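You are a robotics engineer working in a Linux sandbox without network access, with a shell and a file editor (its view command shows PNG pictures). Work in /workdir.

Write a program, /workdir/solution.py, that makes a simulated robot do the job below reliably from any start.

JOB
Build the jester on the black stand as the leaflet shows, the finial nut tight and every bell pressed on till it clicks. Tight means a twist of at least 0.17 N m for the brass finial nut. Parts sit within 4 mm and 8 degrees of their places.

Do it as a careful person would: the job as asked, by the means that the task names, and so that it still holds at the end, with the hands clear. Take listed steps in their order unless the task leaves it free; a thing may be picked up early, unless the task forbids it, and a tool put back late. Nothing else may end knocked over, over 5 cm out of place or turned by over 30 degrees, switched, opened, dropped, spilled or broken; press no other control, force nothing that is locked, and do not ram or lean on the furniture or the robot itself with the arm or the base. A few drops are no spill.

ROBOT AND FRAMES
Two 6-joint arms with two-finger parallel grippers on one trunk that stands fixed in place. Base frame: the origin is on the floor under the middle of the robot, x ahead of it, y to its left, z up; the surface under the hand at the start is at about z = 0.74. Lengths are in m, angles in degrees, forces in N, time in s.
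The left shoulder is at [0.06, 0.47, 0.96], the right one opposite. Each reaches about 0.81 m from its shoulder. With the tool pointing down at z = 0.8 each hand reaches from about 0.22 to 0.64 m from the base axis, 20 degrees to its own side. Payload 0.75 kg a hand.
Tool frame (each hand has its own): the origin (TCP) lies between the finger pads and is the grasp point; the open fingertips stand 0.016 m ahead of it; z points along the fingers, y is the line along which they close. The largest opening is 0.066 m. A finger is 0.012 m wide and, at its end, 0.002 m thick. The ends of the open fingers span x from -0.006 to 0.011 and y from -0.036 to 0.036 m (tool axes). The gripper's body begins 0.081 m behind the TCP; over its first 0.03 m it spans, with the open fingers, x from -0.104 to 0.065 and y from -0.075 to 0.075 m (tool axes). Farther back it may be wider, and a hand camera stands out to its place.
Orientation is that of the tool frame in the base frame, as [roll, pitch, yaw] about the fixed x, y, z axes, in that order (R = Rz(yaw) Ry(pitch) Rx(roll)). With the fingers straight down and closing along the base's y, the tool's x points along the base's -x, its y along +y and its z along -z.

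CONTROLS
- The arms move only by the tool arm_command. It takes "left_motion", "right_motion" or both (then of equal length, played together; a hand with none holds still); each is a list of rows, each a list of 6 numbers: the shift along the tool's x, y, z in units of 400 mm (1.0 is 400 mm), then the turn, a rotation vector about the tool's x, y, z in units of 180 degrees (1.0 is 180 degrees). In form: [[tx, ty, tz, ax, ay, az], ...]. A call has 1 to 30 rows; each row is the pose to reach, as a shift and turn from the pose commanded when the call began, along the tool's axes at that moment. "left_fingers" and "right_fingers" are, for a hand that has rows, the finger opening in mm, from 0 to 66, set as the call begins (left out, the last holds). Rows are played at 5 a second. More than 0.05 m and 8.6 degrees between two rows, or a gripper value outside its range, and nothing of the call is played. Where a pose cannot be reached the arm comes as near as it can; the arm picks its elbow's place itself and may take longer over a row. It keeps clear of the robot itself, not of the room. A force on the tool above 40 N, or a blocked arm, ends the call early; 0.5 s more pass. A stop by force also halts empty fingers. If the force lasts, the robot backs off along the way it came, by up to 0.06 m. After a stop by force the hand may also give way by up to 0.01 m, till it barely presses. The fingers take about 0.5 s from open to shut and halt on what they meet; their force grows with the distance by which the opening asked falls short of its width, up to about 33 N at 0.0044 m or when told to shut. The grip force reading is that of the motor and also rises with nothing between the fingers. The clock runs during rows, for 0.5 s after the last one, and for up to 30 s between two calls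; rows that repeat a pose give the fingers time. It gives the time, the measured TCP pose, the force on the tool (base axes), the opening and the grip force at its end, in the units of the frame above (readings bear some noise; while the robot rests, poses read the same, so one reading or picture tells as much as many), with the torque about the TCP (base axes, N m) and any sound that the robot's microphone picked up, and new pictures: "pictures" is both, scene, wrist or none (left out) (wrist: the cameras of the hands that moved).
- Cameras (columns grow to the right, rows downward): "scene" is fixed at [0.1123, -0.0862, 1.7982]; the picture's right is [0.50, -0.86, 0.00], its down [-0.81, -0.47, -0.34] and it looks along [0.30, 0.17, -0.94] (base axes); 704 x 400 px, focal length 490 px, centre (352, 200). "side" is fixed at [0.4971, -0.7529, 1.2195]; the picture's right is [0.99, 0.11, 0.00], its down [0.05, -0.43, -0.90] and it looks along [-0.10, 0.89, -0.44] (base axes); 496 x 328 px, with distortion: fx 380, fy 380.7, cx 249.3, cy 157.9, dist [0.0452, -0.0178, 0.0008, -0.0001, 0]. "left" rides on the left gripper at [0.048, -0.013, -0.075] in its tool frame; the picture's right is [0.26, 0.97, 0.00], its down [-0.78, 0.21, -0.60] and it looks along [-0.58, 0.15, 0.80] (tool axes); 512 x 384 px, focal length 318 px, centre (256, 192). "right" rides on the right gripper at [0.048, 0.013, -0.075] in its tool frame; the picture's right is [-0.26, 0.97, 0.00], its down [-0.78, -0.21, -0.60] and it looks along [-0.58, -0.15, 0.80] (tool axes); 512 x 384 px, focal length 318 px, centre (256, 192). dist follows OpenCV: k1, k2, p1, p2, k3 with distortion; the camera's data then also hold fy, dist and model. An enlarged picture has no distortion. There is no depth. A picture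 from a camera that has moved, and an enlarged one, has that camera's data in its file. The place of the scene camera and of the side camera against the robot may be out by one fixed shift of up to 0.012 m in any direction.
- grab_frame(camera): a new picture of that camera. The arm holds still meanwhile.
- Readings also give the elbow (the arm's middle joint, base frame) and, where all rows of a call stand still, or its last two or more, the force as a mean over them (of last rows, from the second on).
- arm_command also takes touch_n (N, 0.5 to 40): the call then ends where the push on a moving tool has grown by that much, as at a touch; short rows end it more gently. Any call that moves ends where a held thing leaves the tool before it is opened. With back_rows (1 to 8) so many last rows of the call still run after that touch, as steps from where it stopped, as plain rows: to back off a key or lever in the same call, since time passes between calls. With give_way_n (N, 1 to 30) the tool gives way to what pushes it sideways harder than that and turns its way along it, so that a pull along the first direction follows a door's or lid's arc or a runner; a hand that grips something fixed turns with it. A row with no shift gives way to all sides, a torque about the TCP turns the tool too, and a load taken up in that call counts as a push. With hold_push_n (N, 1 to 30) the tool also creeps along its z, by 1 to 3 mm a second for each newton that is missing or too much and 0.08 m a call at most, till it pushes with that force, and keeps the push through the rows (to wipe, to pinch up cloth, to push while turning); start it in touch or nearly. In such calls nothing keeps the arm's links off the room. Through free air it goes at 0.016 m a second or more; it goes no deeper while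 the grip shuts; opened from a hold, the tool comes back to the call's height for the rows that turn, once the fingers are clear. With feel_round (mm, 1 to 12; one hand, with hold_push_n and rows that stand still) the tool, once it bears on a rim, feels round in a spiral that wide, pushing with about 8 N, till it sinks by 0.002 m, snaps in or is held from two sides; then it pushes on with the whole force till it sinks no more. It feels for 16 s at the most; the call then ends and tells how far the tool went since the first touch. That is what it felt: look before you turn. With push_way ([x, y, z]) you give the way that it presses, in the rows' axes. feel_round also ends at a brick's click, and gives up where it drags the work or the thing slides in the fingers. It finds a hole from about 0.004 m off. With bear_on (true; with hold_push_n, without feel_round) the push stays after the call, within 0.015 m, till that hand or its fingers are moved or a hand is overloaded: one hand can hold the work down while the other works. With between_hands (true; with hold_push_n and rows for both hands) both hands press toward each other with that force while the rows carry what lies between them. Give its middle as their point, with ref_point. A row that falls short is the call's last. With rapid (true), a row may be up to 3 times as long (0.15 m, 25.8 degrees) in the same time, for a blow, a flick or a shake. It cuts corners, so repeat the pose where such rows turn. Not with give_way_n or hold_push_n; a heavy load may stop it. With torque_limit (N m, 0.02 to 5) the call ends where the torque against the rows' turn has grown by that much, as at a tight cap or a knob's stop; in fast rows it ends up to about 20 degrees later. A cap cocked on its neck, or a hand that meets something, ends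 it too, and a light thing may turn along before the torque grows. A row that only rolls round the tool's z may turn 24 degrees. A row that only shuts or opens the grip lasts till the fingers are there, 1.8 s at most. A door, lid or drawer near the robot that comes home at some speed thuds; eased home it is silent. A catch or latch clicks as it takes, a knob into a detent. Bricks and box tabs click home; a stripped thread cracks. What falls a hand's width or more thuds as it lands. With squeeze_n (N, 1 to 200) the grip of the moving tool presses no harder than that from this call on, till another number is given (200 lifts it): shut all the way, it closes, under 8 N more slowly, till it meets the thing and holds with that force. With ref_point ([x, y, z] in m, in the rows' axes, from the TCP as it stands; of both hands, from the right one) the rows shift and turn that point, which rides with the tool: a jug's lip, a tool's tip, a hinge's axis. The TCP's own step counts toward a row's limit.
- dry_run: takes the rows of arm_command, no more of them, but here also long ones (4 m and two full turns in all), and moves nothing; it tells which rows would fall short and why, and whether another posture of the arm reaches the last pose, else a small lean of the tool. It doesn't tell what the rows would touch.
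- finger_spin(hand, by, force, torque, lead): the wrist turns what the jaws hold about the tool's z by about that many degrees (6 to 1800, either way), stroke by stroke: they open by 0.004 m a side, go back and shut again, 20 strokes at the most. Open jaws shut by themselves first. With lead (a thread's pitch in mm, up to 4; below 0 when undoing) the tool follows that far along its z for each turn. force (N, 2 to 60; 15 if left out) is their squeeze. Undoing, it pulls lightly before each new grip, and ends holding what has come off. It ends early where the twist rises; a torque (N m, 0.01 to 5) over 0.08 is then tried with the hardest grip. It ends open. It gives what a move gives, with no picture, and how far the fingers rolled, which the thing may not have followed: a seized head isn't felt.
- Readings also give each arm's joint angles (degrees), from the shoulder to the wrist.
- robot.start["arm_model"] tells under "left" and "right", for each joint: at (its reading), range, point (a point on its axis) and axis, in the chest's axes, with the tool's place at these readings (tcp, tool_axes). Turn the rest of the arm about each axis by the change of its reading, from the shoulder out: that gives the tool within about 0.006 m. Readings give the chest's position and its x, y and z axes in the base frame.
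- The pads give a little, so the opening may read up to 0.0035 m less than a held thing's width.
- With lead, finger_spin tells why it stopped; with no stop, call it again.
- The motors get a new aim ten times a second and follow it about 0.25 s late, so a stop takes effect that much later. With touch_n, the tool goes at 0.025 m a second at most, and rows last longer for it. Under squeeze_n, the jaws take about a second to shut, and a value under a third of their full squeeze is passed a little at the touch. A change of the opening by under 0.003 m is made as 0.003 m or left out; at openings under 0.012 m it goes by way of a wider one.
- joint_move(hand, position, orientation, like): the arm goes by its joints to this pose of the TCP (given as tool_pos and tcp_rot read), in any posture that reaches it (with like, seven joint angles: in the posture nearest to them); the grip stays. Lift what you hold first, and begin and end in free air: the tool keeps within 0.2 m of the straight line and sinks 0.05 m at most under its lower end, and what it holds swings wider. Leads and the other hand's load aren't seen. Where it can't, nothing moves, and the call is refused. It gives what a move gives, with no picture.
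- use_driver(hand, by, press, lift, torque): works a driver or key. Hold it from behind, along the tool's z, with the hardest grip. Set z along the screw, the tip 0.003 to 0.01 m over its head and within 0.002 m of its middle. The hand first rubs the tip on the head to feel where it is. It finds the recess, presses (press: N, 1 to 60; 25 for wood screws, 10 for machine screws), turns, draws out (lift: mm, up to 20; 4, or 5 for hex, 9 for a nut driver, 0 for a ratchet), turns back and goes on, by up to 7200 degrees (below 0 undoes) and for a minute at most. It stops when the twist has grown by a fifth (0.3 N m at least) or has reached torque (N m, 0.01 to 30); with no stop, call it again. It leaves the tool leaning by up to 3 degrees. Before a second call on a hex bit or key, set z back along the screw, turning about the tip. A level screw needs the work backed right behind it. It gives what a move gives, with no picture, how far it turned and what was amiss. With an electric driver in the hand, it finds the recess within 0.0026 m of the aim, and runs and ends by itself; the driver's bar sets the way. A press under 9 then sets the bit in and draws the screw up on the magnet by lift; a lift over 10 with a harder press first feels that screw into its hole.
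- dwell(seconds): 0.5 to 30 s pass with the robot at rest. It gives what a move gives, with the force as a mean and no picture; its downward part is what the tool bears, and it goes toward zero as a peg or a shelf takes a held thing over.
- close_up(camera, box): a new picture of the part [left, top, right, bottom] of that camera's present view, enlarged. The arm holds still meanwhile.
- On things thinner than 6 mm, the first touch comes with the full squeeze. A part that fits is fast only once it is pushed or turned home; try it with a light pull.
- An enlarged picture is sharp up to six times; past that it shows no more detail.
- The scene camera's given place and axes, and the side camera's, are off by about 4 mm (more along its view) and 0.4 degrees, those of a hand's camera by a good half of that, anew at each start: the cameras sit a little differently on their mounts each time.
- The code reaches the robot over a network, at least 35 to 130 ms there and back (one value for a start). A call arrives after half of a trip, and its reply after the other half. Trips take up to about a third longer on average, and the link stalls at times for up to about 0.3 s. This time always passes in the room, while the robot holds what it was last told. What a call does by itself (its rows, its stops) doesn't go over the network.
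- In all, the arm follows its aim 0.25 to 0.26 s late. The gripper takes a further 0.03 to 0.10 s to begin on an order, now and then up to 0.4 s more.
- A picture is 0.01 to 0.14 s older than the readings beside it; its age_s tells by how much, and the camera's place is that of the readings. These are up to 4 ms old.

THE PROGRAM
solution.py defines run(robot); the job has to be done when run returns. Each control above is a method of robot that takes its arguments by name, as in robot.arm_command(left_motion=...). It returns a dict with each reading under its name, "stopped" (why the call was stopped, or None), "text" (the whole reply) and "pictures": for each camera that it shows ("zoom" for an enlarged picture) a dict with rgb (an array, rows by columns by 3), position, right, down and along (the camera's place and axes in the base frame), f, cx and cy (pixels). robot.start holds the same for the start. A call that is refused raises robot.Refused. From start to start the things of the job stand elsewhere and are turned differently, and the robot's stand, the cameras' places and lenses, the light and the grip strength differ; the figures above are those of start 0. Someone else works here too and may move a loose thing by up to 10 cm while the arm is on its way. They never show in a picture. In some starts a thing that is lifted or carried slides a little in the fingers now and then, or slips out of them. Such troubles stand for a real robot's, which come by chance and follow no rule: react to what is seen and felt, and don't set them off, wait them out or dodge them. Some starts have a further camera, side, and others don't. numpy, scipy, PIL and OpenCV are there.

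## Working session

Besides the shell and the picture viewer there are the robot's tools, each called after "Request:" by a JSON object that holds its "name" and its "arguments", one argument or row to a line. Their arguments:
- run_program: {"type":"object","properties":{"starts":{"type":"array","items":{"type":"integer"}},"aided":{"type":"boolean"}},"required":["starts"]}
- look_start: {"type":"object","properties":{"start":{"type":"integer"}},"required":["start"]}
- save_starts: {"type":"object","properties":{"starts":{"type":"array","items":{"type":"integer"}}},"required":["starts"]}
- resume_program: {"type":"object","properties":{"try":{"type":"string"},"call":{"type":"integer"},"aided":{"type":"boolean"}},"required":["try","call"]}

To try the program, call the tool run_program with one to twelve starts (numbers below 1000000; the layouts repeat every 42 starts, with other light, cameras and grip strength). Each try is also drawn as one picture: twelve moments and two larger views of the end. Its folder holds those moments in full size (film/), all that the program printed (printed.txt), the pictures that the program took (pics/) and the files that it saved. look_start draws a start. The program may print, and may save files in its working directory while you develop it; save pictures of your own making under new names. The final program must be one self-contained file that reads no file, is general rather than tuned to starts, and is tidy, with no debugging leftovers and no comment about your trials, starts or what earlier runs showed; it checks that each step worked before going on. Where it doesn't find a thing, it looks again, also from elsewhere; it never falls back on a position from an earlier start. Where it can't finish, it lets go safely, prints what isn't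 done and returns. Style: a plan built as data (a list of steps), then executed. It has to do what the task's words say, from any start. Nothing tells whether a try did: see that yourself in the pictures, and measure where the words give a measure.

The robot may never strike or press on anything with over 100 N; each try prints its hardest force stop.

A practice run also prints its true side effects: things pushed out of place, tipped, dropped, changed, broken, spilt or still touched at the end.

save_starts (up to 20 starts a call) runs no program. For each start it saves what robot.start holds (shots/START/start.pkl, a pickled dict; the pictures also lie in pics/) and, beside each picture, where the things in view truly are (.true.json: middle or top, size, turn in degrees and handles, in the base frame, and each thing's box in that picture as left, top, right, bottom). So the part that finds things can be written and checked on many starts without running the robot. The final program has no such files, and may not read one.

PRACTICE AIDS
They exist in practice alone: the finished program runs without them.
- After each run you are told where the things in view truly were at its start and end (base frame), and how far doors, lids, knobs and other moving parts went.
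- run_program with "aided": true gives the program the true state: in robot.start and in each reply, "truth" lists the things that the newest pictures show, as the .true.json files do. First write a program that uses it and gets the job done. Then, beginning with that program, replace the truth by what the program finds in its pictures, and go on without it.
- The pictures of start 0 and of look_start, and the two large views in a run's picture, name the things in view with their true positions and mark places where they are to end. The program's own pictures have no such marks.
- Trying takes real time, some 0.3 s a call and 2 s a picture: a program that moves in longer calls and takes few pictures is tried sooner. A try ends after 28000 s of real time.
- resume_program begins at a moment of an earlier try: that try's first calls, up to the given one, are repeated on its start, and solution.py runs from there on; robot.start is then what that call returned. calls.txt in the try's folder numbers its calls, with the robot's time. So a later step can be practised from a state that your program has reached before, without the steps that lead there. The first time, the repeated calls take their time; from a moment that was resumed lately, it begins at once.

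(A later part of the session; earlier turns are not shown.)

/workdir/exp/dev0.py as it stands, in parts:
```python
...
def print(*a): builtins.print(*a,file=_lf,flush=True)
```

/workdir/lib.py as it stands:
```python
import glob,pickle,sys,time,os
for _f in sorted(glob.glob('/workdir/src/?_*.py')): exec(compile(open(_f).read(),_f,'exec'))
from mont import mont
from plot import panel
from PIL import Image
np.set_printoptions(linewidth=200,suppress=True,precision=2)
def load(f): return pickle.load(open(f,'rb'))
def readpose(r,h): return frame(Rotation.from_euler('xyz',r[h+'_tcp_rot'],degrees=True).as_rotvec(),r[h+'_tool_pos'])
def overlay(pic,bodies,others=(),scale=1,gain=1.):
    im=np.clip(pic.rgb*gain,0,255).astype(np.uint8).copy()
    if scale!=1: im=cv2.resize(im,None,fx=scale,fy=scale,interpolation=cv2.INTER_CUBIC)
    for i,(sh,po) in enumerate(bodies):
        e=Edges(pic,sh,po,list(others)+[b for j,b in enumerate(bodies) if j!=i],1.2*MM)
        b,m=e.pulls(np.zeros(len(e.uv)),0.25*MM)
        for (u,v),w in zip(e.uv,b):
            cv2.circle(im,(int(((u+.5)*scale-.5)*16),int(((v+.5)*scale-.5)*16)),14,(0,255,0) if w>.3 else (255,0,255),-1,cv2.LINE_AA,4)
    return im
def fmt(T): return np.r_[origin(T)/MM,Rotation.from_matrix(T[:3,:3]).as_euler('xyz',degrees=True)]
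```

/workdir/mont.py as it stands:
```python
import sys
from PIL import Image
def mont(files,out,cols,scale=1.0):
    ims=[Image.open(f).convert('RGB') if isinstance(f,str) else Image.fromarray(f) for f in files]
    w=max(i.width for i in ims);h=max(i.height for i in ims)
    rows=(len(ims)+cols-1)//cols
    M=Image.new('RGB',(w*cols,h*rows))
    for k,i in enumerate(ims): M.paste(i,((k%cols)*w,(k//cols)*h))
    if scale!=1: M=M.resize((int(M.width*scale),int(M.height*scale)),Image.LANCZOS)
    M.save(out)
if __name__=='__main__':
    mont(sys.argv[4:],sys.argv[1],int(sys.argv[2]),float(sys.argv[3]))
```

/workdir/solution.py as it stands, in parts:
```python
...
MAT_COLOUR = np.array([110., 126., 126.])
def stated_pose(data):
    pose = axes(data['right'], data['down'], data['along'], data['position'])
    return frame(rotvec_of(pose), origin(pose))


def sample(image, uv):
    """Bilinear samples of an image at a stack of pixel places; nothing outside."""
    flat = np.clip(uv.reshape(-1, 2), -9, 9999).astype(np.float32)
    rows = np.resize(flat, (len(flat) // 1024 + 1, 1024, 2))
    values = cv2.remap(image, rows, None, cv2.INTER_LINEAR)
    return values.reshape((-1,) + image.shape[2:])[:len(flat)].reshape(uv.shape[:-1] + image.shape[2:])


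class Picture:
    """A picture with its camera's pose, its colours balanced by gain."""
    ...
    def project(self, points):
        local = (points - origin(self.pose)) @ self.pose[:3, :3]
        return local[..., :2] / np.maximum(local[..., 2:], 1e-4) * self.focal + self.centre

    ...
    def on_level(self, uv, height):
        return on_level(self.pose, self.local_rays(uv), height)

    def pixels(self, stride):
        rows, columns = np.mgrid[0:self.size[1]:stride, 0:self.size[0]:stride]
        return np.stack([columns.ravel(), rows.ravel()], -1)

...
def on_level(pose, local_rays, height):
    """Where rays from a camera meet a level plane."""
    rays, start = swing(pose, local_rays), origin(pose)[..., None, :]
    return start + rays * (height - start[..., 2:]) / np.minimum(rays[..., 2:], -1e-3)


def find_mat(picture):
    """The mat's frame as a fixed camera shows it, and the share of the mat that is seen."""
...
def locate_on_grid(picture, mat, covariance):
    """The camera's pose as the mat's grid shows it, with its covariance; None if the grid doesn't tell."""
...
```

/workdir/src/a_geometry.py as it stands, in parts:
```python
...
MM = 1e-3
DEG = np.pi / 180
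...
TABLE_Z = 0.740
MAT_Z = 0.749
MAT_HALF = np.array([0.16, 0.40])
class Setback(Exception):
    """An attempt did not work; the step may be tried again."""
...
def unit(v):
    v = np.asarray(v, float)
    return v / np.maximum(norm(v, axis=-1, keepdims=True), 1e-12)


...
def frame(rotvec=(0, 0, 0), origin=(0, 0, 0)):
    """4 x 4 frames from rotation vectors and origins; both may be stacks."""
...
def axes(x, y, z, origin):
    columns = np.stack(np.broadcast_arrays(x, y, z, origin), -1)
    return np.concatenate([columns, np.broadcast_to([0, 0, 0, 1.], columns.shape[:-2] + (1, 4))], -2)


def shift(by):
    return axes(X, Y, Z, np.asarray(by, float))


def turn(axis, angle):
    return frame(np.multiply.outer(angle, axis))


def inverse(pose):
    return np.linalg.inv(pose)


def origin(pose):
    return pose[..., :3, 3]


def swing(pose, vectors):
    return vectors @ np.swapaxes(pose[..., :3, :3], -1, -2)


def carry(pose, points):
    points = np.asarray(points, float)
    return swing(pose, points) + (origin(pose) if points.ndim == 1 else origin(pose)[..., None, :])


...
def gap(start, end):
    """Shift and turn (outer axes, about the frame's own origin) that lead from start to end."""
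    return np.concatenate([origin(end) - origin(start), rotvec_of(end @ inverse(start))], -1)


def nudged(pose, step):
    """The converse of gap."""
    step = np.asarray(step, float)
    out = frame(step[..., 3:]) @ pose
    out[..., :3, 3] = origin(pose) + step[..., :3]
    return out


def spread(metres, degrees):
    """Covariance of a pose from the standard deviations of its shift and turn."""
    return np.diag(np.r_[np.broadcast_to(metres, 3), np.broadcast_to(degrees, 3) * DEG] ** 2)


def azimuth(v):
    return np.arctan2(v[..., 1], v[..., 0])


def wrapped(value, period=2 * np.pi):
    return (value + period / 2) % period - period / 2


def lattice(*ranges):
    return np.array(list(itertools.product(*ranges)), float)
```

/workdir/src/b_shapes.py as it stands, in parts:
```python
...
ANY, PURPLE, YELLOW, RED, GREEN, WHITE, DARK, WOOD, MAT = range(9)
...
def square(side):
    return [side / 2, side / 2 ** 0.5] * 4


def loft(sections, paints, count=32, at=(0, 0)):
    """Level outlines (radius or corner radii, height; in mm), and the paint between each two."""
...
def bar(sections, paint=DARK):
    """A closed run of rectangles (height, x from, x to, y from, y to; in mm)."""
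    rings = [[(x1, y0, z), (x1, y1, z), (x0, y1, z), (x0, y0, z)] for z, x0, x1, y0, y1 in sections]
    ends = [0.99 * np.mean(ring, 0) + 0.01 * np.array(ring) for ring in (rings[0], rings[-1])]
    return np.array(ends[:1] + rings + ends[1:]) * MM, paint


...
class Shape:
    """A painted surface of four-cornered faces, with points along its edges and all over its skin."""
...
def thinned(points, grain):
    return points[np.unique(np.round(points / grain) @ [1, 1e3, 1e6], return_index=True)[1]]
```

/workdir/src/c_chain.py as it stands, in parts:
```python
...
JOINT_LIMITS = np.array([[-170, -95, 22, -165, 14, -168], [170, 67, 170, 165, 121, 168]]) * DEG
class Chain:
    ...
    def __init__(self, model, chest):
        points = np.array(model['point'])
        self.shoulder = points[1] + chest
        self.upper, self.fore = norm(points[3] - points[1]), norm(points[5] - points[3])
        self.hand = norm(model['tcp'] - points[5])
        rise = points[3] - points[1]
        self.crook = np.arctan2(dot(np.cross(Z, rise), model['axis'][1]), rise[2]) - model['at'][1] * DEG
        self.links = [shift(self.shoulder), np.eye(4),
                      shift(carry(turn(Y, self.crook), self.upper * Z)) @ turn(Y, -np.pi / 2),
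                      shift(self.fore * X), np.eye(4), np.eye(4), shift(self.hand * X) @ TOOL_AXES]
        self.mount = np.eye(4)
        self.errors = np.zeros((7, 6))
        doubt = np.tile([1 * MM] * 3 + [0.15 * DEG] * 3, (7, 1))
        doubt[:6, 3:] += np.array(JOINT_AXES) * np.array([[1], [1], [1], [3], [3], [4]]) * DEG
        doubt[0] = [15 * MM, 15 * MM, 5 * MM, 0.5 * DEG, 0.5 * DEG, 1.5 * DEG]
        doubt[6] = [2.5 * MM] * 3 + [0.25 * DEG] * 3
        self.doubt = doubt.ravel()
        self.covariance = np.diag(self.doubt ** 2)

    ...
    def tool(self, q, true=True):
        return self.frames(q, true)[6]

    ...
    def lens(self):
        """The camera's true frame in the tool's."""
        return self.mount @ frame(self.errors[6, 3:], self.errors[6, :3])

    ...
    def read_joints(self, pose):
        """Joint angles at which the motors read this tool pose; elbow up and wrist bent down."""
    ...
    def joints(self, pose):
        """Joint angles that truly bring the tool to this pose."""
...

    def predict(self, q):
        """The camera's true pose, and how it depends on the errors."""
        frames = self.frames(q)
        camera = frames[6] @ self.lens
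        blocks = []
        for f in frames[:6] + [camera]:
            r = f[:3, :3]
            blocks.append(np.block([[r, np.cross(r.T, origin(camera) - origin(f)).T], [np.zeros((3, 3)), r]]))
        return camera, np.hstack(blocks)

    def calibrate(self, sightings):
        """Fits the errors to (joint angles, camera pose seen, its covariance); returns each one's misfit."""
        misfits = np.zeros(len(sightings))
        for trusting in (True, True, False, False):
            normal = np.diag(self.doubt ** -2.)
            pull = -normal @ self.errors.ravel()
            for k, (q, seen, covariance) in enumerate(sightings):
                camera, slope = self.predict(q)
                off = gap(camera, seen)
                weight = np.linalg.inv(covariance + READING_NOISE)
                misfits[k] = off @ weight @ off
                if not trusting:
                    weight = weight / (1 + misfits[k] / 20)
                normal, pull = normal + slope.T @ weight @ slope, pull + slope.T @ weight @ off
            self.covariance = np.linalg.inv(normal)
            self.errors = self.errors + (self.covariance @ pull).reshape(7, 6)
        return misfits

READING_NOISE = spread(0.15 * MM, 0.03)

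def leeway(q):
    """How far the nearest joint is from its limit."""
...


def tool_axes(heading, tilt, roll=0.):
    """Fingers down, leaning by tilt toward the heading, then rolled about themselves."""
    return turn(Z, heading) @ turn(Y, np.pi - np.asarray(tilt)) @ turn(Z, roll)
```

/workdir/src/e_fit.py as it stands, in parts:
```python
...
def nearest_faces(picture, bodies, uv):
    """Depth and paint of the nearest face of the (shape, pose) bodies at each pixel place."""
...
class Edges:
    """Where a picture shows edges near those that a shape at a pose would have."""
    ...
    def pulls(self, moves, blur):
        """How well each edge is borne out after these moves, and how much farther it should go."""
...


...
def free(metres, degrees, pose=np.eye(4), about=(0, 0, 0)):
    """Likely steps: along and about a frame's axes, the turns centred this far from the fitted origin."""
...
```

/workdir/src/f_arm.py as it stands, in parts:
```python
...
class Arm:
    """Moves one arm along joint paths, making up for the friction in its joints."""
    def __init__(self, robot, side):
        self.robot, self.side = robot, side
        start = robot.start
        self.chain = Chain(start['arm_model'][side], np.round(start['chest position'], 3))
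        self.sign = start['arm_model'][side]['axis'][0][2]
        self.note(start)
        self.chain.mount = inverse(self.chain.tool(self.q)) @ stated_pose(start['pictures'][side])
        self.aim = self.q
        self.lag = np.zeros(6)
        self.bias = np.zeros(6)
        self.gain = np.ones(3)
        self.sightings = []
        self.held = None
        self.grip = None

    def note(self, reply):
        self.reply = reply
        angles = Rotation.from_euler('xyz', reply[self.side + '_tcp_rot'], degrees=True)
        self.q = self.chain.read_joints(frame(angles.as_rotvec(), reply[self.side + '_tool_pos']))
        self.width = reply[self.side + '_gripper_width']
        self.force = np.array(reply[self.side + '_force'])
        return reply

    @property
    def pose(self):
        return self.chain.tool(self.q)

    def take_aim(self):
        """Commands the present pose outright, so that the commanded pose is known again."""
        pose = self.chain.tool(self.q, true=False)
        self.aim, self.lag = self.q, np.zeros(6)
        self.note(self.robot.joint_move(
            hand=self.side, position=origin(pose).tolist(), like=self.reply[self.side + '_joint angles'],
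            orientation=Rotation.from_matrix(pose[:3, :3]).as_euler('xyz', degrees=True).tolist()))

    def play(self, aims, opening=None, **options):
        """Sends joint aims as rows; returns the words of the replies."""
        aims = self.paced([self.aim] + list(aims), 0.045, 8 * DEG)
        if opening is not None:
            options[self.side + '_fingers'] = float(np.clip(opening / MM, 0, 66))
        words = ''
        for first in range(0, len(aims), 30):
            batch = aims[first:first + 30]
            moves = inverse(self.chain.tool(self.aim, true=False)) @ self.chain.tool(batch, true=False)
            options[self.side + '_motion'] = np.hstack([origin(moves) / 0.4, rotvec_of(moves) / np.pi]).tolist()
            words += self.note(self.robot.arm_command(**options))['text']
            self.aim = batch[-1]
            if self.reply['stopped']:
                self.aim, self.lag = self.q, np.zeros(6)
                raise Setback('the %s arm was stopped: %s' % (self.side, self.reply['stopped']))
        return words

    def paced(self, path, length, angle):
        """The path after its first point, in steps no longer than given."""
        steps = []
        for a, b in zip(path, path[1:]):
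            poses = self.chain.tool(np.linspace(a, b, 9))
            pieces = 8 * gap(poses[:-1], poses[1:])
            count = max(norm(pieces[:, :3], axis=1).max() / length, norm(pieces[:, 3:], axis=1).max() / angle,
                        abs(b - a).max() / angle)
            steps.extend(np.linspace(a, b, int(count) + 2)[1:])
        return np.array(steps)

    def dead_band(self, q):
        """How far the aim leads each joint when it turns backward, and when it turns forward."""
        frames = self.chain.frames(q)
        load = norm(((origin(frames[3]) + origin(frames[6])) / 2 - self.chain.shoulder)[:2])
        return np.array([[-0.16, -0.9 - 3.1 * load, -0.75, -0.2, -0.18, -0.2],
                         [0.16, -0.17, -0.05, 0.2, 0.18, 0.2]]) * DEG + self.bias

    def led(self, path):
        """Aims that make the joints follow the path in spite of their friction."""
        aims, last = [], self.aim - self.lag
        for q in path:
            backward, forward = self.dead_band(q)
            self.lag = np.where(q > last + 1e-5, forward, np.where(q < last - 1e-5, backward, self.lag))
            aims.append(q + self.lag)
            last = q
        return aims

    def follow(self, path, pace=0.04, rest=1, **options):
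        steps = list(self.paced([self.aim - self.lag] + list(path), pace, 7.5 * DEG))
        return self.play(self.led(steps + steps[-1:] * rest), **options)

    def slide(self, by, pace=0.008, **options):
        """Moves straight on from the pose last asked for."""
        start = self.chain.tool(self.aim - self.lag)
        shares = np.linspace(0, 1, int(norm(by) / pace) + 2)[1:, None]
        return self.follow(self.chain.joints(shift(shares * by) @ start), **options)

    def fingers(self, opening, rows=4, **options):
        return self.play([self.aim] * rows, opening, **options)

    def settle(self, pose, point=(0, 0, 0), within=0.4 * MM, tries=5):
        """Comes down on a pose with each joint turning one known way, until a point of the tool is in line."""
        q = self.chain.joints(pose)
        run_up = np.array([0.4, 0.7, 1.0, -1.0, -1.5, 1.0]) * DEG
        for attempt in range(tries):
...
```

```bash
cd /workdir && python3 - <<'E'
s=open('src/c_chain.py').read()
a=s.index("    def predict(self, q):"); b=s.index("READING_NOISE = ")
s=s[:a]+'''    def predict(self, q):
        """The camera's true pose, and how it depends on the errors."""
        frames = self.frames(q)
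        camera = frames[6] @ self.lens
        blocks = []
        for f in frames[:6] + [camera]:
            ways = np.broadcast_to(swing(f, np.eye(3)), camera[..., :3, :3].shape)
            blocks.append(np.block([[ways, 0 * ways], [np.cross(ways, origin(camera - f)[..., None, :]), ways]]))
        return camera, np.concatenate(blocks, -2).swapaxes(-1, -2)

    def calibrate(self, sightings):
        """Fits the errors to (joint angles, camera pose seen, its covariance); returns each one's misfit."""
        q, seen, covariances = map(np.array, zip(*sightings))
        weights = np.linalg.inv(covariances + READING_NOISE)
        for wariness in (0, 0, 0.05, 0.05):
            cameras, slopes = self.predict(q)
            offs = gap(cameras, seen)
            misfits = np.einsum('ni,nij,nj->n', offs, weights, offs)
            weighted = slopes.swapaxes(1, 2) @ weights / (1 + wariness * misfits)[:, None, None]
            self.covariance = np.linalg.inv(np.diag(self.doubt ** -2.) + (weighted @ slopes).sum(0))
            pull = np.einsum('nij,nj->i', weighted, offs) - self.errors.ravel() / self.doubt ** 2
            self.errors = self.errors + (self.covariance @ pull).reshape(7, 6)
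        return misfits


'''+s[b:]
s=s.replace("READING_NOISE = spread(0.15 * MM, 0.03)","READING_NOISE = spread(0.25 * MM, 0.05)")
t=s[s.index("def tool_axes"):]; s=s[:s.index("def tool_axes")]+'''def strain(q):
    """How awkward a posture is; infinite where the arm cannot take it."""
    cost = (q[..., 3] / 1.6) ** 2 + (q[..., 5] / 2.8) ** 2 + np.exp(-leeway(q) / (12 * DEG))
    return np.where(leeway(q) > 0, cost, np.inf)
'''
open('src/c_chain.py','w').write(s)
open('src/a_geometry.py','a').write("\n\n"+t)
E
cat >> src/b_shapes.py <<'E'


def ring_of(radius, count, first=0.):
    angles = first + np.arange(count) * 2 * np.pi / count
    return radius * np.stack([np.cos(angles), np.sin(angles)], -1)


def bored(sections, paints, count=32):
    """A loft with the square hole for the post through it."""
    ends = [(square(8.4), sections[k][1]) for k in (0, -1)]
    return loft(ends[:1] + sections + ends[::-1], [ANY] + paints + [DARK], count)


def dots(radius):
    return [loft([(1.8, 4), (1.8, 4.02), (0.01, 4.02)], WHITE, 8, at) for at in ring_of(radius, 8)]


def pin(x, y, z):
    return loft([(2.4, z), (2.4, z + 3), (1.2, z + PIN_LENGTH), (0.01, z + PIN_LENGTH)], ANY, 12, (x, y))


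def ruff_shape():
    rim, field = [58, 42.2, 76, 42.2] * 4, [55.2, 39.4, 70.6, 39.4] * 4
    plate = bored([(rim, 0), (rim, 4), (field, 4), (15, 4), (15, 14.6), (11, 16)], [YELLOW] * 2 + [PURPLE] * 4)
    return Shape(plate, *dots(39), *[pin(*at) for at in RUFF_PINS])


def frill_shape():
    rim = [45, 29.1] * 8
    return Shape(bored([(rim, 0), (rim, 4), (13, 4), (13, 11.6), (9.5, 13)], [YELLOW] * 5), *dots(30.4))


def head_shape():
    heights = np.linspace(0, 56, 15)
    radii = CubicSpline(np.linspace(0, 56, 7), [12.7, 23.15, 26.55, 27.87, 27.7, 26.35, 24])(heights)
    face = np.where(abs(wrapped(np.arange(0.5, 48) * 7.5 - 45, 360)) < 97.5, WHITE, DARK)
    return Shape(bored(list(zip(radii, heights)), [face] * 15, 48))


def crown_shape():
    band = bored([(29.4, 0), (29.5, 2.5), (30.1, 18.2), (30.2, 20.4), (28.6, 22)], [YELLOW, ANY, YELLOW, RED, RED], 48)
    hole = [(square(8.5), 22.02), (square(8.4), 22.02), (0.01, 22.02)]
    return Shape(band, *[loft(hole, [RED, DARK], 8, at) for at in ring_of(CROWN_HOLE[0], 4)])


def nut_shape():
    sections = [(0.01, 0), (11.3, 0), (12.3, 1.2), (12.3, 13.7), (4.8, 17.7), (6.5, 22), (4, 26.2), (0.01, 26.8)]
    return Shape(loft(sections, YELLOW), grain=1.5 * MM)


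def bell_shape(radius, middle, paint):
    def arc(start, end, count):
        return [(radius * np.cos(a), middle + radius * np.sin(a)) for a in np.linspace(start, end, count)]

    body = arc(-np.arccos(6.1 / radius), -0.07, 5) + [(radius + 0.55, middle)] + arc(0.07, 1.57, 9)
    return Shape(loft([(0.01, 0), (6.1, 0)] + body, paint, 24), grain=1.5 * MM)


def horn_line(u):
    """Middle, direction and radius (mm) of a horn, from its foot (0) to its tip (6)."""
    knots = [(0, 0, 3, 8.4), (1.3, 0, 16, 8.4), (7.3, 0, 28, 7.7), (15.5, 0, 35.8, 7.05), (26, 0, 42.7, 6.3),
             (35, 0, 51.5, 5.3), (HORN_PIN[0], 0, HORN_PIN[2] - 1.8, 4.7)]
    line = CubicSpline(range(7), knots, bc_type=((1, [0, 0, 12.5, 0]), (1, [0, 0, 10, 0])))
    return line(u)[:, :3], unit(line(u, 1)[:, :3]), line(u)[:, 3]


def horn_shape(paint):
    middles, ways, radii = horn_line(np.linspace(0, 6, 25))
    rings = middles[:, None] + radii[:, None, None] * (ring_of(1, 20) @ np.stack([np.cross(Y, ways), 0 * ways + Y], 1))
    tenon = loft([(0.01, -TENON), (square(5.6), -TENON), (square(8), 3 - TENON), (square(8), 0)], WOOD, 8)
    bands = [loft([(0.01, low), (radius, low), (radius, high), (0.01, high)], YELLOW, 20, (x, 0))
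             for x, radius, low, high in ((0, 8.4, 0, 3), (HORN_PIN[0], 5.3, HORN_PIN[2] - 1.8, HORN_PIN[2]))]
    return Shape((rings * MM, paint), tenon, *bands, pin(*HORN_PIN), grain=1.5 * MM)


def stand_shape():
    foot = loft([(70, 0), (70, 12), (60, 15), (24.3, 17.3), (19.8, 29), (22, 37), (22, 38), (square(8), 38)], DARK, 48)
    post = loft([(square(8), 38), (square(8), 141), (square(5.6), 144), (0.01, 144)], YELLOW, 8)
    return Shape(foot, post, loft([(2.9, 144), (2.9, 154.4), (1.9, 156), (0.01, 156)], YELLOW, 16))


def finger_shape(side):
    """A finger with the grip shut; only the edges of its front part are exact, so only those are kept."""
    def ring(outline, depths):
        x, z = np.transpose(outline)
        return np.stack([x, side * np.interp(z, [-72, -37.5, 16], depths), z], -1)[::side]

    rim = [(-1.4, 16), (8.4, 16), (20, -37.5), (28, -42), (31, -50), (24, -72), (-20, -72), (-25, -50), (-22, -37.5)]
    slot = [(2.1, -1.6), (2.2, -1.6), (9, -37.5), (11, -43), (19, -50), (19, -53), (-13, -53), (-13, -50), (-12, -37.5)]
    inner, outer = [7, 5.75, -0.1], [26, 22.7, 1.9]
    rings = [ring(rim, inner), ring(rim, outer), ring(slot, outer), ring(slot, inner), ring(rim, inner),
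             ring(rim, np.add(inner, 0.01))]
    shape = Shape((np.array(rings) * MM, DARK), grain=3 * MM)
    front = shape.points[:, 2] > -26 * MM
    shape.points, shape.runs, shape.sides, shape.marked = (
        values[front] for values in (shape.points, shape.runs, shape.sides, shape.marked))
    shape.skin = np.r_[shape.points, thinned(shape.skin, 7 * MM)]
    return shape


PIN_LENGTH = 4.5
TENON = 18
RUFF_PINS = np.c_[ring_of(57, 4, 45 * DEG), [4] * 4]
CROWN_HOLE = np.array([22, 0, 22])
HORN_PIN = np.array([36.6, 0, 61.8])
FINGERS = {side: finger_shape(side) for side in (1, -1)}
FINGERTIP = np.array([3.3, 0, 16]) * MM
PALM = Shape(bar([(-101, -19, 27, -76, 76), (-74, -19, 27, -76, 76)]),
             bar([(-94, 27, 66, -26, 26), (-72, 42, 62, -26, 26)]),
             bar([(-136, -39, 14, -18, 18), (-86, -39, 14, -18, 18)]),
             bar([(-140, -80, -39, -22, 22), (-120, -108, -39, -22, 22), (-96, -98, -90, -22, 22)]),
             loft([(1, -235), (38, -225), (38, -136), (1, -136)], DARK, 8), grain=12 * MM)
FOREARM = Shape(bar([(-30, -20, 290, -35, 35), (30, -20, 290, -35, 35)]), grain=25 * MM)


# ---------------------------------------------------------------- kinds of things and how they are held

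@dataclass(eq=False)
class Kind:
    """grasps: tool frames in the thing's own, each with the width between the fingers and a cost."""
    name: str
    shape: Shape
    paint: int
    symmetry: int
    grasps: np.ndarray = None
    widths: np.ndarray = None
    costs: np.ndarray = None


@dataclass(eq=False)
class Thing:
    kind: Kind
    pose: np.ndarray
    built: bool = False

    @property
    def body(self):
        return self.kind.shape, self.pose

    @property
    def middle(self):
        return carry(self.pose, self.kind.shape.middle)


def round_grasps(width, height, floor):
    """Across a round body at a height, the fingertips staying above the floor (mm)."""
    heading, pitch = lattice(range(0, 360, 15), np.arange(-52.5, 53, 7.5)).T * DEG
    beyond = np.minimum((height - floor - 5 * abs(np.sin(pitch))) / np.cos(pitch), height - floor) * MM
    grasps = shift(height * MM * Z) @ tool_axes(heading, pitch) @ shift(beyond[:, None] * Z - FINGERTIP)
    return grasps, np.full(len(grasps), width * MM), 2.5 * (pitch - 0.1) ** 2


def horn_grasps():
    """Across the horn anywhere along it, where the rest of it stays clear of the fingers."""
    u, roll, pitch, flip = lattice(np.arange(0.6, 4.3, 0.6), np.arange(0, 360, 15) * DEG,
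                                   np.arange(-60, 61, 12) * DEG, [0, np.pi]).T
    middles, ways, radii = horn_line(u)
    grasps = (axes(ways, Y, np.cross(ways, Y), middles * MM) @ turn(X, roll) @ tool_axes(0., pitch, flip)
              @ shift((5 - 2.5 * abs(np.sin(pitch)))[:, None] * MM * Z - FINGERTIP))
    line, _, girths = horn_line(np.linspace(0, 6, 31))
    line, girths = np.r_[line, [-8 * Z, -15 * Z]], np.r_[girths, 5, 5]
    x, y, z = np.moveaxis(carry(inverse(grasps), line * MM) - FINGERTIP, -1, 0) / MM
    outside = np.hypot(np.maximum(z, 0), np.maximum(abs(x) - 5 + 0.3 * np.minimum(z, 0), 0))
    bulge = abs(y) + np.sqrt(np.maximum(girths ** 2 - outside ** 2, 0)) + 0.1 * np.minimum(z + 5, 0)
    excess = np.where(outside < girths, bulge, 0).max(1) - radii
    costs = pitch ** 2 + 0.6 * np.maximum(excess, 0) + 0.15 * (u - 2.2) ** 2
    return grasps[excess < 1.3], 2 * MM * radii[excess < 1.3], costs[excess < 1.3]


ROUND = 24
STAND = Kind('stand', stand_shape(), DARK, 4)
RUFF = Kind('ruff', ruff_shape(), PURPLE, 4, *round_grasps(30, 11, 5.5))
FRILL = Kind('frill', frill_shape(), YELLOW, 4, *round_grasps(26, 9.5, 5.2))
HEAD = Kind('head', head_shape(), WHITE, 1, *round_grasps(55.6, 31, 20))
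CROWN = Kind('crown', crown_shape(), RED, 4, *round_grasps(59.6, 12, 4))
NUT = Kind('nut', nut_shape(), YELLOW, ROUND, *round_grasps(24.6, 9, 3))
SILVER_BELL = Kind('silver bell', bell_shape(9.4, 12.2, ANY), ANY, ROUND, *round_grasps(19, 12.2, 5.5))
GOLD_BELL = Kind('gold bell', bell_shape(8.4, 11.3, YELLOW), YELLOW, ROUND, *round_grasps(17, 11.3, 5))
RED_HORN = Kind('red horn', horn_shape(RED), RED, 1, *horn_grasps())
GREEN_HORN = Kind('green horn', horn_shape(GREEN), GREEN, 1, *horn_grasps())
HORNS, BELLS = (RED_HORN, GREEN_HORN), (SILVER_BELL, GOLD_BELL)
E
python3 - <<'E'
s=open('/workdir/src/f_arm.py').read()
s=s.replace("self.bias = np.zeros(6)","self.bias = np.zeros((2, 6))\n        self.forward = np.ones(6, int)")
a=s.index("    def led(self, path):")
s=s[:a]+'''    @property
    def goal(self):
        """The joint angles last asked for."""
        return self.aim - self.lag

    def led(self, path):
        """Aims that make the joints follow the path in spite of their friction."""
        aims, last = [], self.goal
        for q in path:
            moving = abs(q - last) > 1e-5
            self.forward = np.where(moving, q > last, self.forward)
            self.lag = np.where(moving, self.dead_band(q)[self.forward, range(6)], self.lag)
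            aims.append(q + self.lag)
            last = q
        return aims

    def follow(self, path, pace=0.04, **options):
        """Goes through the joint angles of the path, slowing down at each."""
        steps, last = [], self.goal
        for q in path:
            leg = np.r_[[last], self.paced([last, q], pace, 7 * DEG)]
            steps += list(leg[1:-1]) + [q + share * (leg[-2] - q) for share in (0.4, 0.1, 0)]
            last = q
        return self.play(self.led(steps), **options)

    def line(self, end, count=4):
        """Joint angles along the straight way from the pose last asked for."""
        start = self.chain.tool(self.goal)
        path = self.chain.joints(nudged(start, np.linspace(0, 1, count + 1)[1:, None] * gap(start, end)))
        if leeway(path).min() < -4 * DEG:
            raise Setback('the %s arm does not reach there' % self.side)
        return path

    def glide(self, end, pace=0.005, **options):
        path = self.line(end, int(norm(origin(end - self.chain.tool(self.goal))) / pace) + 2)
        easing = [path[-1] + share * (path[-2] - path[-1]) for share in (0.4, 0.1, 0)]
        return self.play(self.led(list(path[:-1]) + easing), **options)

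    def slide(self, by, pace=0.005, **options):
        return self.glide(shift(by) @ self.chain.tool(self.goal), pace, **options)

    def fingers(self, opening, rows=4, **options):
        return self.play([self.aim] * rows, opening, **options)

    def settle(self, pose, way, point=FINGERTIP, within=0.4 * MM, tries=5):
        """Closes in on a pose, each joint turning as it will further along the way, till a point is in line."""
        q, onward = self.chain.joints(shift([0 * way, 8 * MM * way]) @ pose)
        if leeway(q) < -4 * DEG:
            raise Setback('the %s arm does not reach there' % self.side)
        least = np.array([0.3, 0.3, 0.4, 0.7, 0.7, 0.8]) * DEG
        run_up = np.where(onward < q - 1e-6, -1, 1) * np.maximum(abs(onward - q), least)
        for _ in range(tries):
            start = list(self.paced([self.goal, q - 1.3 * run_up], 0.008, 4 * DEG))
            self.play(self.led(start + [q - run_up * share for share in (1.3, 1, 0.6, 0.3, 0.12, 0.03, 0, 0)]))
            self.bias[self.forward, range(6)] += np.clip(0.6 * (q - self.q), -0.3 * DEG, 0.3 * DEG)
            miss = carry(self.pose, point) - carry(pose, point)
            if norm(np.cross(miss, way)) < within and abs(miss @ way) < 3 * within:
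                break
        return miss

    def bodies(self, q=None, width=None):
        """The shapes of the fingers, the palm and the forearm, each with its pose."""
        frames = self.chain.frames(self.q if q is None else q)
        half = (self.width if width is None else width) / 2
        return ([(FINGERS[side], frames[6] @ shift(side * half * Y)) for side in FINGERS]
                + [(PALM, frames[6]), (FOREARM, frames[3] @ shift(-self.chain.fore * X))])
'''
open('/workdir/src/f_arm.py','w').write(s)
E
python3 -c "
import time;t=time.time();exec(open('lib.py').read());print(time.time()-t,[len(s.skin) for s in (FINGERS[1],PALM,FOREARM,STAND.shape)],len(RED_HORN.grasps))
st=load('shots/3/start.pkl'); print(st['text'][:900]); print(st.keys())"; head -5 runs/009_start3/calls.txt | cut -c1-150;  tail -2 runs/009_start3/calls.txt | cut -c1-150
```

```text
0.3703434467315674 [459, 612, 114, 7510] 2804
t: 0.0
left_tool_pos: [0.323, 0.147, 1.0488]
left_tcp_rot: [179.3, -0.4, 180.0]
left_force: [-0.5, 0.4, 0.2]
left_torque: [-0.03, -0.01, 0.0]
left_gripper_width: 0.0659
left_gripper_force: 0.0
left_joint angles: [50.9, 11.8, 0.0, 76.9, -0.1, 92.2, 50.8]
left_elbow: [0.1348, 0.377, 1.242]
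right_tool_pos: [0.3187, -0.1558, 1.0258]
right_tcp_rot: [-179.4, -0.4, -179.9]
right_force: [0.1, 0.3, 0.4]
right_torque: [0.03, 0.02, -0.03]
right_gripper_width: 0.0659
right_gripper_force: 0.1
right_joint angles: [50.6, 9.9, 0.0, 83.9, -0.1, 87.0, 50.5]
right_elbow: [0.13, -0.3851, 1.2451]
chest position: [0.0002, 0.0, 0.96]
chest axes: [[1.0, 0.0, 0.0], [0.0, 1.0, 0.0], [0.0, 0.0, 1.0]]
dict_keys(['stopped', 'text', 't', 'left_tool_pos', 'left_tcp_rot', 'left_force', 'left_torque', 'left_gripper_width', 'left_gripper_force', 'left_joint angles', 'left_elbow', 'right_tool_pos', 'right_tcp_rot', 'right_force', 'right_torque', 'right_gripper_width', 'right_gripper_force', 'right_joint angles', 'right_elbow', 'chest position', 'chest axes', 'pictures', 'arm_model'])
1 0.9 s joint_move
2 5.5 s arm_command
3 6.2 s joint_move
4 10.6 s arm_command
5 14.8 s arm_command
282 587.8 s close_up
283 588.0 s close_up
```

```bash
cd /workdir && cat > src/g_bench.py <<'E'


# ---------------------------------------------------------------- the bench: what is where, and free ways

class Room:
    """What one arm has to keep clear of."""

    def __init__(self, bench, arm, ignore=()):
        self.bench, self.arm = bench, arm
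        bodies = bench.bodies(arm.held, *ignore) + bench.other(arm).bodies()
        self.tree = cKDTree(np.concatenate([carry(pose, shape.skin) for shape, pose in bodies]), balanced_tree=False)

    def room_for(self, points):
        distances = self.tree.query(points, distance_upper_bound=0.045)[0]
        return np.minimum(distances, points[..., 2] - self.bench.floor(points)).min(-1)

    def clearance(self, q, width, laden=False):
        """The least distance between the arm and anything else, for each of a stack of postures."""
        margins = (0, 0, 5 * MM, 15 * MM)
        rooms = [self.room_for(carry(pose, shape.skin)) - margin
                 for (shape, pose), margin in zip(self.arm.bodies(q, width), margins)]
        if laden and self.arm.held:
            load = thinned(self.arm.held.kind.shape.skin, 5 * MM)
            rooms.append(self.room_for(carry(self.arm.chain.tool(q) @ self.arm.grip, load)))
        return np.minimum(np.min(rooms, 0), 0.03)

    def route(self, goal, width):
        """A joint path to the goal that keeps well clear, except near its ends."""
        arm, chain, start = self.arm, self.arm.chain, self.arm.goal
        ends = np.array([start, goal])
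        end_rooms = self.clearance(ends, width, True) - 1.5 * MM

        def raised(q, level, drawn_in):
            pose = chain.tool(q, true=False)
            inward = unit((chain.shoulder - origin(pose)) * [1, 1, 0])
            lifted = shift(max(level - pose[2, 3], 0) * Z + drawn_in * inward) @ pose
            return np.clip(chain.read_joints(lifted), *JOINT_LIMITS)

        def is_free(path):
            steps = arm.paced([start] + path, 0.015, 5 * DEG)
            for some in (steps[2::5], steps):
                travelled = abs((some[:, None] - ends) * [0.5, 0.5, 0.35, 0.15, 0.2, 0.03]).max(-1)
                needed = np.minimum(0.022, (end_rooms + 0.25 * travelled).min(1))
                if len(some) and (self.clearance(some, width, True) < needed).any():
                    return False
            return True

        paths = [[goal]]
        for drawn_in, level in itertools.product((0, 0.08, 0.2), (0.83, 0.88, 0.94, 1, 1.06, 1.14)):
            first, last = raised(start, level, drawn_in), raised(goal, level, drawn_in)
            paths += [[first, goal], [last, goal], [first, last, goal],
                      [raised(start, level, 0), first, last, raised(goal, level, 0), goal]]
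        for path in paths:
            if is_free(path):
                return path
        raise Setback('the %s arm has no free way' % arm.side)


class Bench:
    """The robot, and all that is known of the things before it."""

    def __init__(self, robot):
        self.robot = robot
        self.arms = [Arm(robot, side) for side in ('left', 'right')]
        self.mat = None
        self.things, self.fixtures = [], []

    def other(self, arm):
        return self.arms[arm is self.arms[0]]

    def bodies(self, *without):
        return [thing.body for thing in self.things if thing not in without] + self.fixtures

    def on_mat(self, points, margin=0.):
        return (abs(carry(inverse(self.mat), points)[..., :2]) < MAT_HALF - margin).all(-1)

    def floor(self, points):
        return np.where(self.on_mat(points, -2 * MM), MAT_Z, TABLE_Z)

    def travel(self, arm, goal, opening=None):
        width = arm.width if opening is None else max(opening, arm.width)
        arm.follow(Room(self, arm).route(goal, width), 0.03 if arm.held else 0.04, opening=opening)

    def park(self, arm):
        posture = np.array([np.copysign(35, arm.chain.shoulder[1]), -20, 105, 0, 85, 0]) * DEG
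        if abs(arm.goal - posture).max() > 5 * DEG:
            self.travel(arm, posture)

    def shoot(self, arm, point=None, radius=None):
        """A picture from the hand's camera, enlarged to so much round a point if one is given."""
        chain = arm.chain
        if point is None:
            data = self.robot.grab_frame(camera=arm.side)['pictures'][arm.side]
        else:
            whole = Picture(self.robot.start['pictures'][arm.side], arm.pose @ chain.lens)
            half = np.clip(radius * whole.focal / norm(point - origin(whole.pose)) / whole.size[1], 1 / 12, 0.5)
            half = np.round(half * 128) / 128 * whole.size
            middle = np.clip(np.round(whole.project(point)), half, whole.size - half)
            box = np.r_[middle - half, middle + half].astype(int).tolist()
            data = self.robot.close_up(camera=arm.side, box=box)['pictures']['zoom']
        arm.q = chain.read_joints(stated_pose(data) @ inverse(chain.mount))
        picture = Picture(data, arm.pose @ chain.lens, arm.gain)
        picture.hands = arm.bodies()[:2] + self.other(arm).bodies()
        return picture

    def sight_grid(self, arm):
        """Takes a whole picture and improves the arm's calibration by the grid in it."""
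        chain, picture = arm.chain, self.shoot(arm)
        slope = chain.predict(arm.q)[1]
        expected = slope @ chain.covariance @ slope.T + READING_NOISE
        seen = locate_on_grid(picture, self.mat, expected)
        if seen:
            off = gap(picture.pose, seen[0])
            if off @ np.linalg.solve(expected + seen[1], off) < 150:
                arm.sightings.append((arm.q, *seen))
                chain.calibrate(arm.sightings)
                picture.pose = arm.pose @ chain.lens
        return picture

    def vantages(self, arm, point, distance, way):
        """Postures from which the camera looks at a point, the best for looking along the way first."""
        heading, tilt, roll = lattice(range(-180, 180, 20), range(0, 61, 10), range(-135, 181, 45)).T * DEG
        poses = tool_axes(heading + azimuth(point - arm.chain.shoulder), tilt, roll)
        sight = distance * unit([0, -0.33, 1])
        poses = shift(point - carry(poses @ arm.chain.lens, sight)) @ poses
        q = arm.chain.joints(poses)
        astray = np.arccos(np.clip(swing(poses @ arm.chain.lens, unit(sight)) @ unit(way), -1, 1))
        costs = strain(q) + (astray / (18 * DEG)) ** 2 + 0.1 * norm(q - arm.goal, axis=1)
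        order = np.argsort(costs)[:min(60, np.isfinite(costs).sum())]
        return q[order], costs[order]

    def view(self, arm, thing, way, point=None, radius=None, distance=0.17):
        """Brings the camera to where it sees a thing, or so much of it round a point, and takes a close picture."""
        point = thing.middle if point is None else point
        radius = radius or thing.kind.shape.radius + 8 * MM
        probes = carry(thing.pose, thing.kind.shape.skin)
        probes = probes[norm(probes - point, axis=1) < radius]
        probes = probes[::len(probes) // 40 + 1]
        room, options = Room(self, arm), []
        for farther in (0, 0.05, 0.11):
            for q, cost in zip(*self.vantages(arm, point, distance + farther, way)):
                cost += 12 * farther
                if options and cost > min(option[0] for option in options):
                    break
                if room.clearance(q, FULLY_OPEN) > 0.012:
                    camera = Picture(self.robot.start['pictures'][arm.side], arm.chain.predict(q)[0])
                    depths = nearest_faces(camera, self.bodies(thing), camera.project(probes))[0]
                    options.append((cost + 15 * np.mean(depths < carry(inverse(camera.pose), probes)[:, 2] - 0.01), q))
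        if not options:
            raise Setback('the %s camera cannot get a view of the %s' % (arm.side, thing.kind.name))
        self.travel(arm, min(options, key=lambda option: option[0])[1], FULLY_OPEN)
        self.sight_grid(arm)
        return self.shoot(arm, point, radius)

    def refit(self, thing, freedom, pictures):
        return fit(*thing.body, freedom, pictures, self.bodies(thing))
E
sed -i 's/^MAT_HALF = .*/&\nFULLY_OPEN = 0.066/' src/a_geometry.py
python3 - <<'E'
s=open('/workdir/src/f_arm.py').read()
s=s.replace("        self.held = None\n        self.grip = None\n","").replace("        self.note(start)\n","        self.held = self.grip = None\n        self.note(start)\n")
s=s.replace("        self.force = np.array(reply[self.side + '_force'])\n","        self.force = np.array(reply[self.side + '_force'])\n        if self.held:\n            self.held.pose = self.pose @ self.grip\n")
s=s.replace("        self.sign = start['arm_model'][side]['axis'][0][2]\n","")
s=s.replace("        return self.play(self.led(steps), **options)","        return self.play(self.led(steps + [last] * 2), **options)")
open('/workdir/src/f_arm.py','w').write(s)
E
cat > exp/dev0.py <<'E'
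import pickle,builtins,time,os,traceback
from PIL import Image
np.set_printoptions(linewidth=200,suppress=True,precision=2)
_lf=open('log.txt','w')
def print(*a): builtins.print(*a,file=_lf,flush=True)
def fmt(T): return np.r_[origin(T)/MM,Rotation.from_matrix(T[:3,:3]).as_euler('xyz',degrees=True)]
U6=np.array([MM]*3+[DEG]*3)
class Spy:
    def __init__(s,r): s.r=r; s.n=0; s.start=r.start; s.Refused=r.Refused
    def __getattr__(s,k):
        def f(**a):
            s.n+=1; o=getattr(s.r,k)(**a)
            for l in o['text'].split('\n'):
                if re.search('sound|click|thud|crack|stopped|left the|slip',l,re.I): print('   >>',s.n,l[:200])
            return o
        return f
_k=[0]
def show(name,pics,bodies,others=()):
    ims=[]
    for pic in pics:
        im=np.clip(pic.rgb,0,255).astype(np.uint8).copy()
        for i,(sh,po) in enumerate(bodies):
            e=Edges(pic,sh,po,list(others)+[b for j,b in enumerate(bodies) if j!=i],1.2*MM)
            b,m=e.pulls(np.zeros(len(e.uv)),0.25*MM)
            for (u,v),w in zip(e.uv,b): cv2.circle(im,(int(u*16),int(v*16)),14,(0,255,0) if w>.3 else (255,0,255),-1,cv2.LINE_AA,4)
        cv2.putText(im,f'{_k[0]} {name}',(4,18),0,.6,(255,255,0),2); ims.append(cv2.resize(im,(512,384)))
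    Image.fromarray(np.hstack(ims)).save(f'x{_k[0]:03d}_{name.split()[0]}.jpg',quality=90); _k[0]+=1
class _P(pickle.Pickler):
    def persistent_id(s,o):
        if isinstance(o,Spy): return 'robot'
        if isinstance(o,(Kind,Shape,type)):
            for k,v in globals().items():
                if v is o: return k
def save(obj,robot,name):
    with open(f'ck_{robot.n:04d}.pkl','wb') as f: _P(f).dump((obj,robot.start,robot.n))
    print('CHECKPOINT',robot.n,name)
def restore(robot):
    import glob
    t=robot.start['t']
    for f in sorted(glob.glob('/workdir/runs/*/ck_*.pkl'),key=os.path.getmtime,reverse=True):
        if RESUME in f:
            class U(pickle.Unpickler):
                def persistent_load(s,k): return robot if k=='robot' else globals()[k]
            obj,robot.start,robot.n=U(open(f,'rb')).load(); return obj
E
cat > exp/e8.py <<'E'
KINDS=[STAND,RUFF,FRILL,HEAD,CROWN,NUT,SILVER_BELL,GOLD_BELL,RED_HORN,GREEN_HORN]
def setup(robot):
    B=Bench(robot); d=robot.start['pictures']['scene']; B.mat,_=find_mat(Picture(d,stated_pose(d)))
    for t in robot.start['truth']:
        k=[k for k in KINDS if k.name in t['name']][0]
        if k not in HORNS and not t['tilt']: B.things.append(Thing(k,frame(Z*t['yaw']*DEG,[*t['centre'][:2],t['foot_top_z'][0]])))
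    for a in B.arms: a.take_aim(); B.park(a)
    for a,c in zip(B.arms,([.5,.36,.75],[.4,-.16,.75])):
        ch=a.chain; c=np.array(c); pics=[]
        for k,(az,t,r) in enumerate(((0,-15,0),(60,-10,0),(-60,0,0),(30,20,100),(-30,20,-100),(0,35,0))):
            R=tool_axes(azimuth(c-ch.shoulder)+az*DEG,t*DEG,r*DEG); a.follow([np.clip(ch.joints(shift(c-carry(R@ch.lens,.33*Z))@R),*JOINT_LIMITS)]); p=B.sight_grid(a)
            if k==0:
                uv=p.pixels(4); a.gain=MAT_COLOUR/np.median(sample(p.rgb,uv[B.on_mat(p.on_level(uv,MAT_Z))]),0)
            p.pose=ch.mount; p.hands=[]; p.slack=1e-5; pics.append(p)
        f=fit(OPEN,np.eye(4),free(2*MM,.25,about=origin(ch.mount)),pics[:3]); e=inverse(ch.mount)@inverse(f.pose)@ch.mount; print(f.share,fmt(e),ch.errors[6]/U6,len(a.sightings))
        ch.seat=e; ch.doubt[-6:]=[.4*MM]*3+[.1*DEG]*3; ch.errors[6]=0; print(ch.calibrate(a.sightings),ch.errors[6]/U6)
        B.park(a)
    return B
def run(robot):
    robot=Spy(robot); B=setup(robot); L,R=B.arms; S=B.things[0]; t0=S.pose.copy()
    p=B.view(L,S,[.3,-.3,-1],distance=.3); f=B.refit(S,free([8*MM,8*MM,0],0),[p]); show('stand',[p],[(S.kind.shape,f.pose)]); print(f.share,fmt(f.pose))
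    for t in B.things: t.pose=shift(origin(f.pose-t0))@t.pose
    for a in (R,L):
        B.park(B.other(a)); h=azimuth(S.middle-a.chain.shoulder)
        ps=[B.view(a,S,swing(tool_axes(h+d*DEG,45*DEG),Z),carry(S.pose,.145*Z),.02,.15) for d in (-35,35)]
        f=B.refit(S,free([MM,MM,.2*MM],[0,0,4]),ps); S.pose=f.pose; show('post',ps,[S.body]); print(f.share,fmt(f.pose),np.sqrt(np.diag(f.covariance))/U6)
    B.park(R); L.fingers(None,1); save(B,robot,'setup')
E
python3 - <<'E'
s=open('/workdir/src/c_chain.py').read()
s=s.replace("self.mount = np.eye(4)\n","self.mount = self.seat = np.eye(4)\n").replace("return self.mount @ frame(","return self.mount @ self.seat @ frame(")
open('/workdir/src/c_chain.py','w').write(s)
s=open('/workdir/src/b_shapes.py').read()
a=s.index("def finger_shape"); b=s.index("    front = shape.points")
s=s[:a]+'''def finger_shape(sides, opening=0):
    """One finger or both; only the edges of the front part are exact, so only those are kept."""
    rim = [(-1.4, 16), (8.4, 16), (20, -37.5), (28, -42), (31, -50), (24, -72), (-20, -72), (-25, -50), (-22, -37.5)]
    slot = [(2.1, -1.6), (2.2, -1.6), (9, -37.5), (11, -43), (19, -50), (19, -53), (-13, -53), (-13, -50), (-12, -37.5)]
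    inner, outer = [7, 5.75, -0.1], [26, 22.7, 1.9]
    rings = np.array([[(x, opening / 2 + np.interp(z, [-72, -37.5, 16], depths), z) for x, z in outline]
                      for outline, depths in ((rim, inner), (rim, outer), (slot, outer), (slot, inner), (rim, inner),
                                              (rim, np.add(inner, 0.01)))])
    shape = Shape(*[(rings[:, ::side] * [MM, side * MM, MM], DARK) for side in sides], grain=3 * MM)
'''+s[b:]
s=s.replace("finger_shape(side) for side in (1, -1)}","finger_shape([side]) for side in (1, -1)}\nOPEN = finger_shape((1, -1), 66.4)")
open('/workdir/src/b_shapes.py','w').write(s)
E
cat > b.sh <<'E'
cd /workdir; cat src/?_*.py exp/dev0.py "$@" > solution.py && python3 -c "import ast;ast.parse(open('solution.py').read())"
E
sh b.sh exp/e8.py
```

```text
(no output)
```

Request:
{"name": "run_program", "arguments": {
  "starts": [3],
  "aided": true
}}

```text
start 3: the program ran to its end; ended at 121 s after 51 calls; force stops 0; side effects: none; picture: runs/010_start3/film.png
truly, at the start (base frame, m): black jester stand middle [0.419, 0.081, 0.827], turned -22.0 degrees; purple ruff middle [0.537, 0.295, 0.757], turned -126.0 degrees; yellow frill middle [0.35, 0.488, 0.755], turned -148.0 degrees; masked jester head middle [0.328, 0.31, 0.777], turned -19.0 degrees; harlequin crown middle [0.322, 0.225, 0.76], turned 176.0 degrees; red horn middle [0.513, -0.301, 0.752], turned -119.0 degrees; green horn middle [0.59, -0.295, 0.752], turned -52.0 degrees; red horn middle [0.586, -0.026, 0.756], turned -145.0 degrees; green horn middle [0.589, -0.097, 0.756], turned 23.0 degrees; brass finial nut middle [0.426, 0.295, 0.762], turned 96.0 degrees; silver bell middle [0.378, -0.035, 0.76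], turned -79.0 degrees; gold bell middle [0.438, -0.259, 0.759], turned 37.0 degrees; silver bell middle [0.424, -0.034, 0.76], turned -8.0 degrees; gold bell middle [0.34, -0.336, 0.748], turned 0.0 degrees; silver bell middle [0.324, -0.088, 0.76], turned 106.0 degrees; gold bell middle [0.297, 0.039, 0.759], turned -172.0 degrees
truly, at the end (base frame, m): black jester stand middle [0.419, 0.081, 0.827], turned -22.0 degrees; purple ruff middle [0.537, 0.295, 0.757], turned -126.0 degrees; yellow frill middle [0.35, 0.488, 0.755], turned -148.0 degrees; masked jester head middle [0.328, 0.31, 0.777], turned -19.0 degrees; harlequin crown middle [0.322, 0.225, 0.76], turned 176.0 degrees; red horn middle [0.513, -0.301, 0.752], turned -119.0 degrees; green horn middle [0.59, -0.295, 0.752], turned -52.0 degrees; red horn middle [0.586, -0.026, 0.756], turned -145.0 degrees; green horn middle [0.589, -0.097, 0.756], turned 23.0 degrees; brass finial nut middle [0.426, 0.295, 0.762], turned 96.0 degrees; silver bell middle [0.378, -0.035, 0.76], turned -79.0 degrees; gold bell middle [0.438, -0.259, 0.759], turned 37.0 degrees; silver bell middle [0.424, -0.034, 0.76], turned -8.0 degrees; gold bell middle [0.34, -0.336, 0.748], turned 0.0 degrees; silver bell middle [0.324, -0.088, 0.76], turned 106.0 degrees; gold bell middle [0.297, 0.039, 0.759], turned -172.0 degrees
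```

```bash
cd /workdir/runs/010_start3; cat log.txt; python3 ../../mont.py ../../v/a.png 2 0.8 x001* x002*
```

```text
0.7331291758457219 [ 1.75 -0.42  0.74 -0.    0.23 -0.15] [ 2.04 -0.19  0.98  0.05 -0.05 -0.06] 5
[1.43 0.19 0.57 0.96 0.23] [ 0.1   0.12  0.09  0.04 -0.11 -0.09]
0.7016798281234283 [-2.1  -0.42  2.06 -0.12  0.03 -0.06] [-2.85 -0.36  0.73 -0.12  0.16  0.14] 5
[2.08 2.08 0.74 1.38 0.36] [-0.45 -0.14 -0.12  0.01  0.12  0.12]
0.5480850283919111 [414.94  67.66 749.     0.     0.   -22.  ]
0.674729491710958 [414.74  67.07 748.83   0.     0.   -22.53] [0.2  0.22 0.16 0.   0.   0.44]
0.7433712749262525 [414.33  67.4  748.7    0.     0.   -22.55] [0.19 0.2  0.15 0.   0.   0.4 ]
CHECKPOINT 51 setup
```

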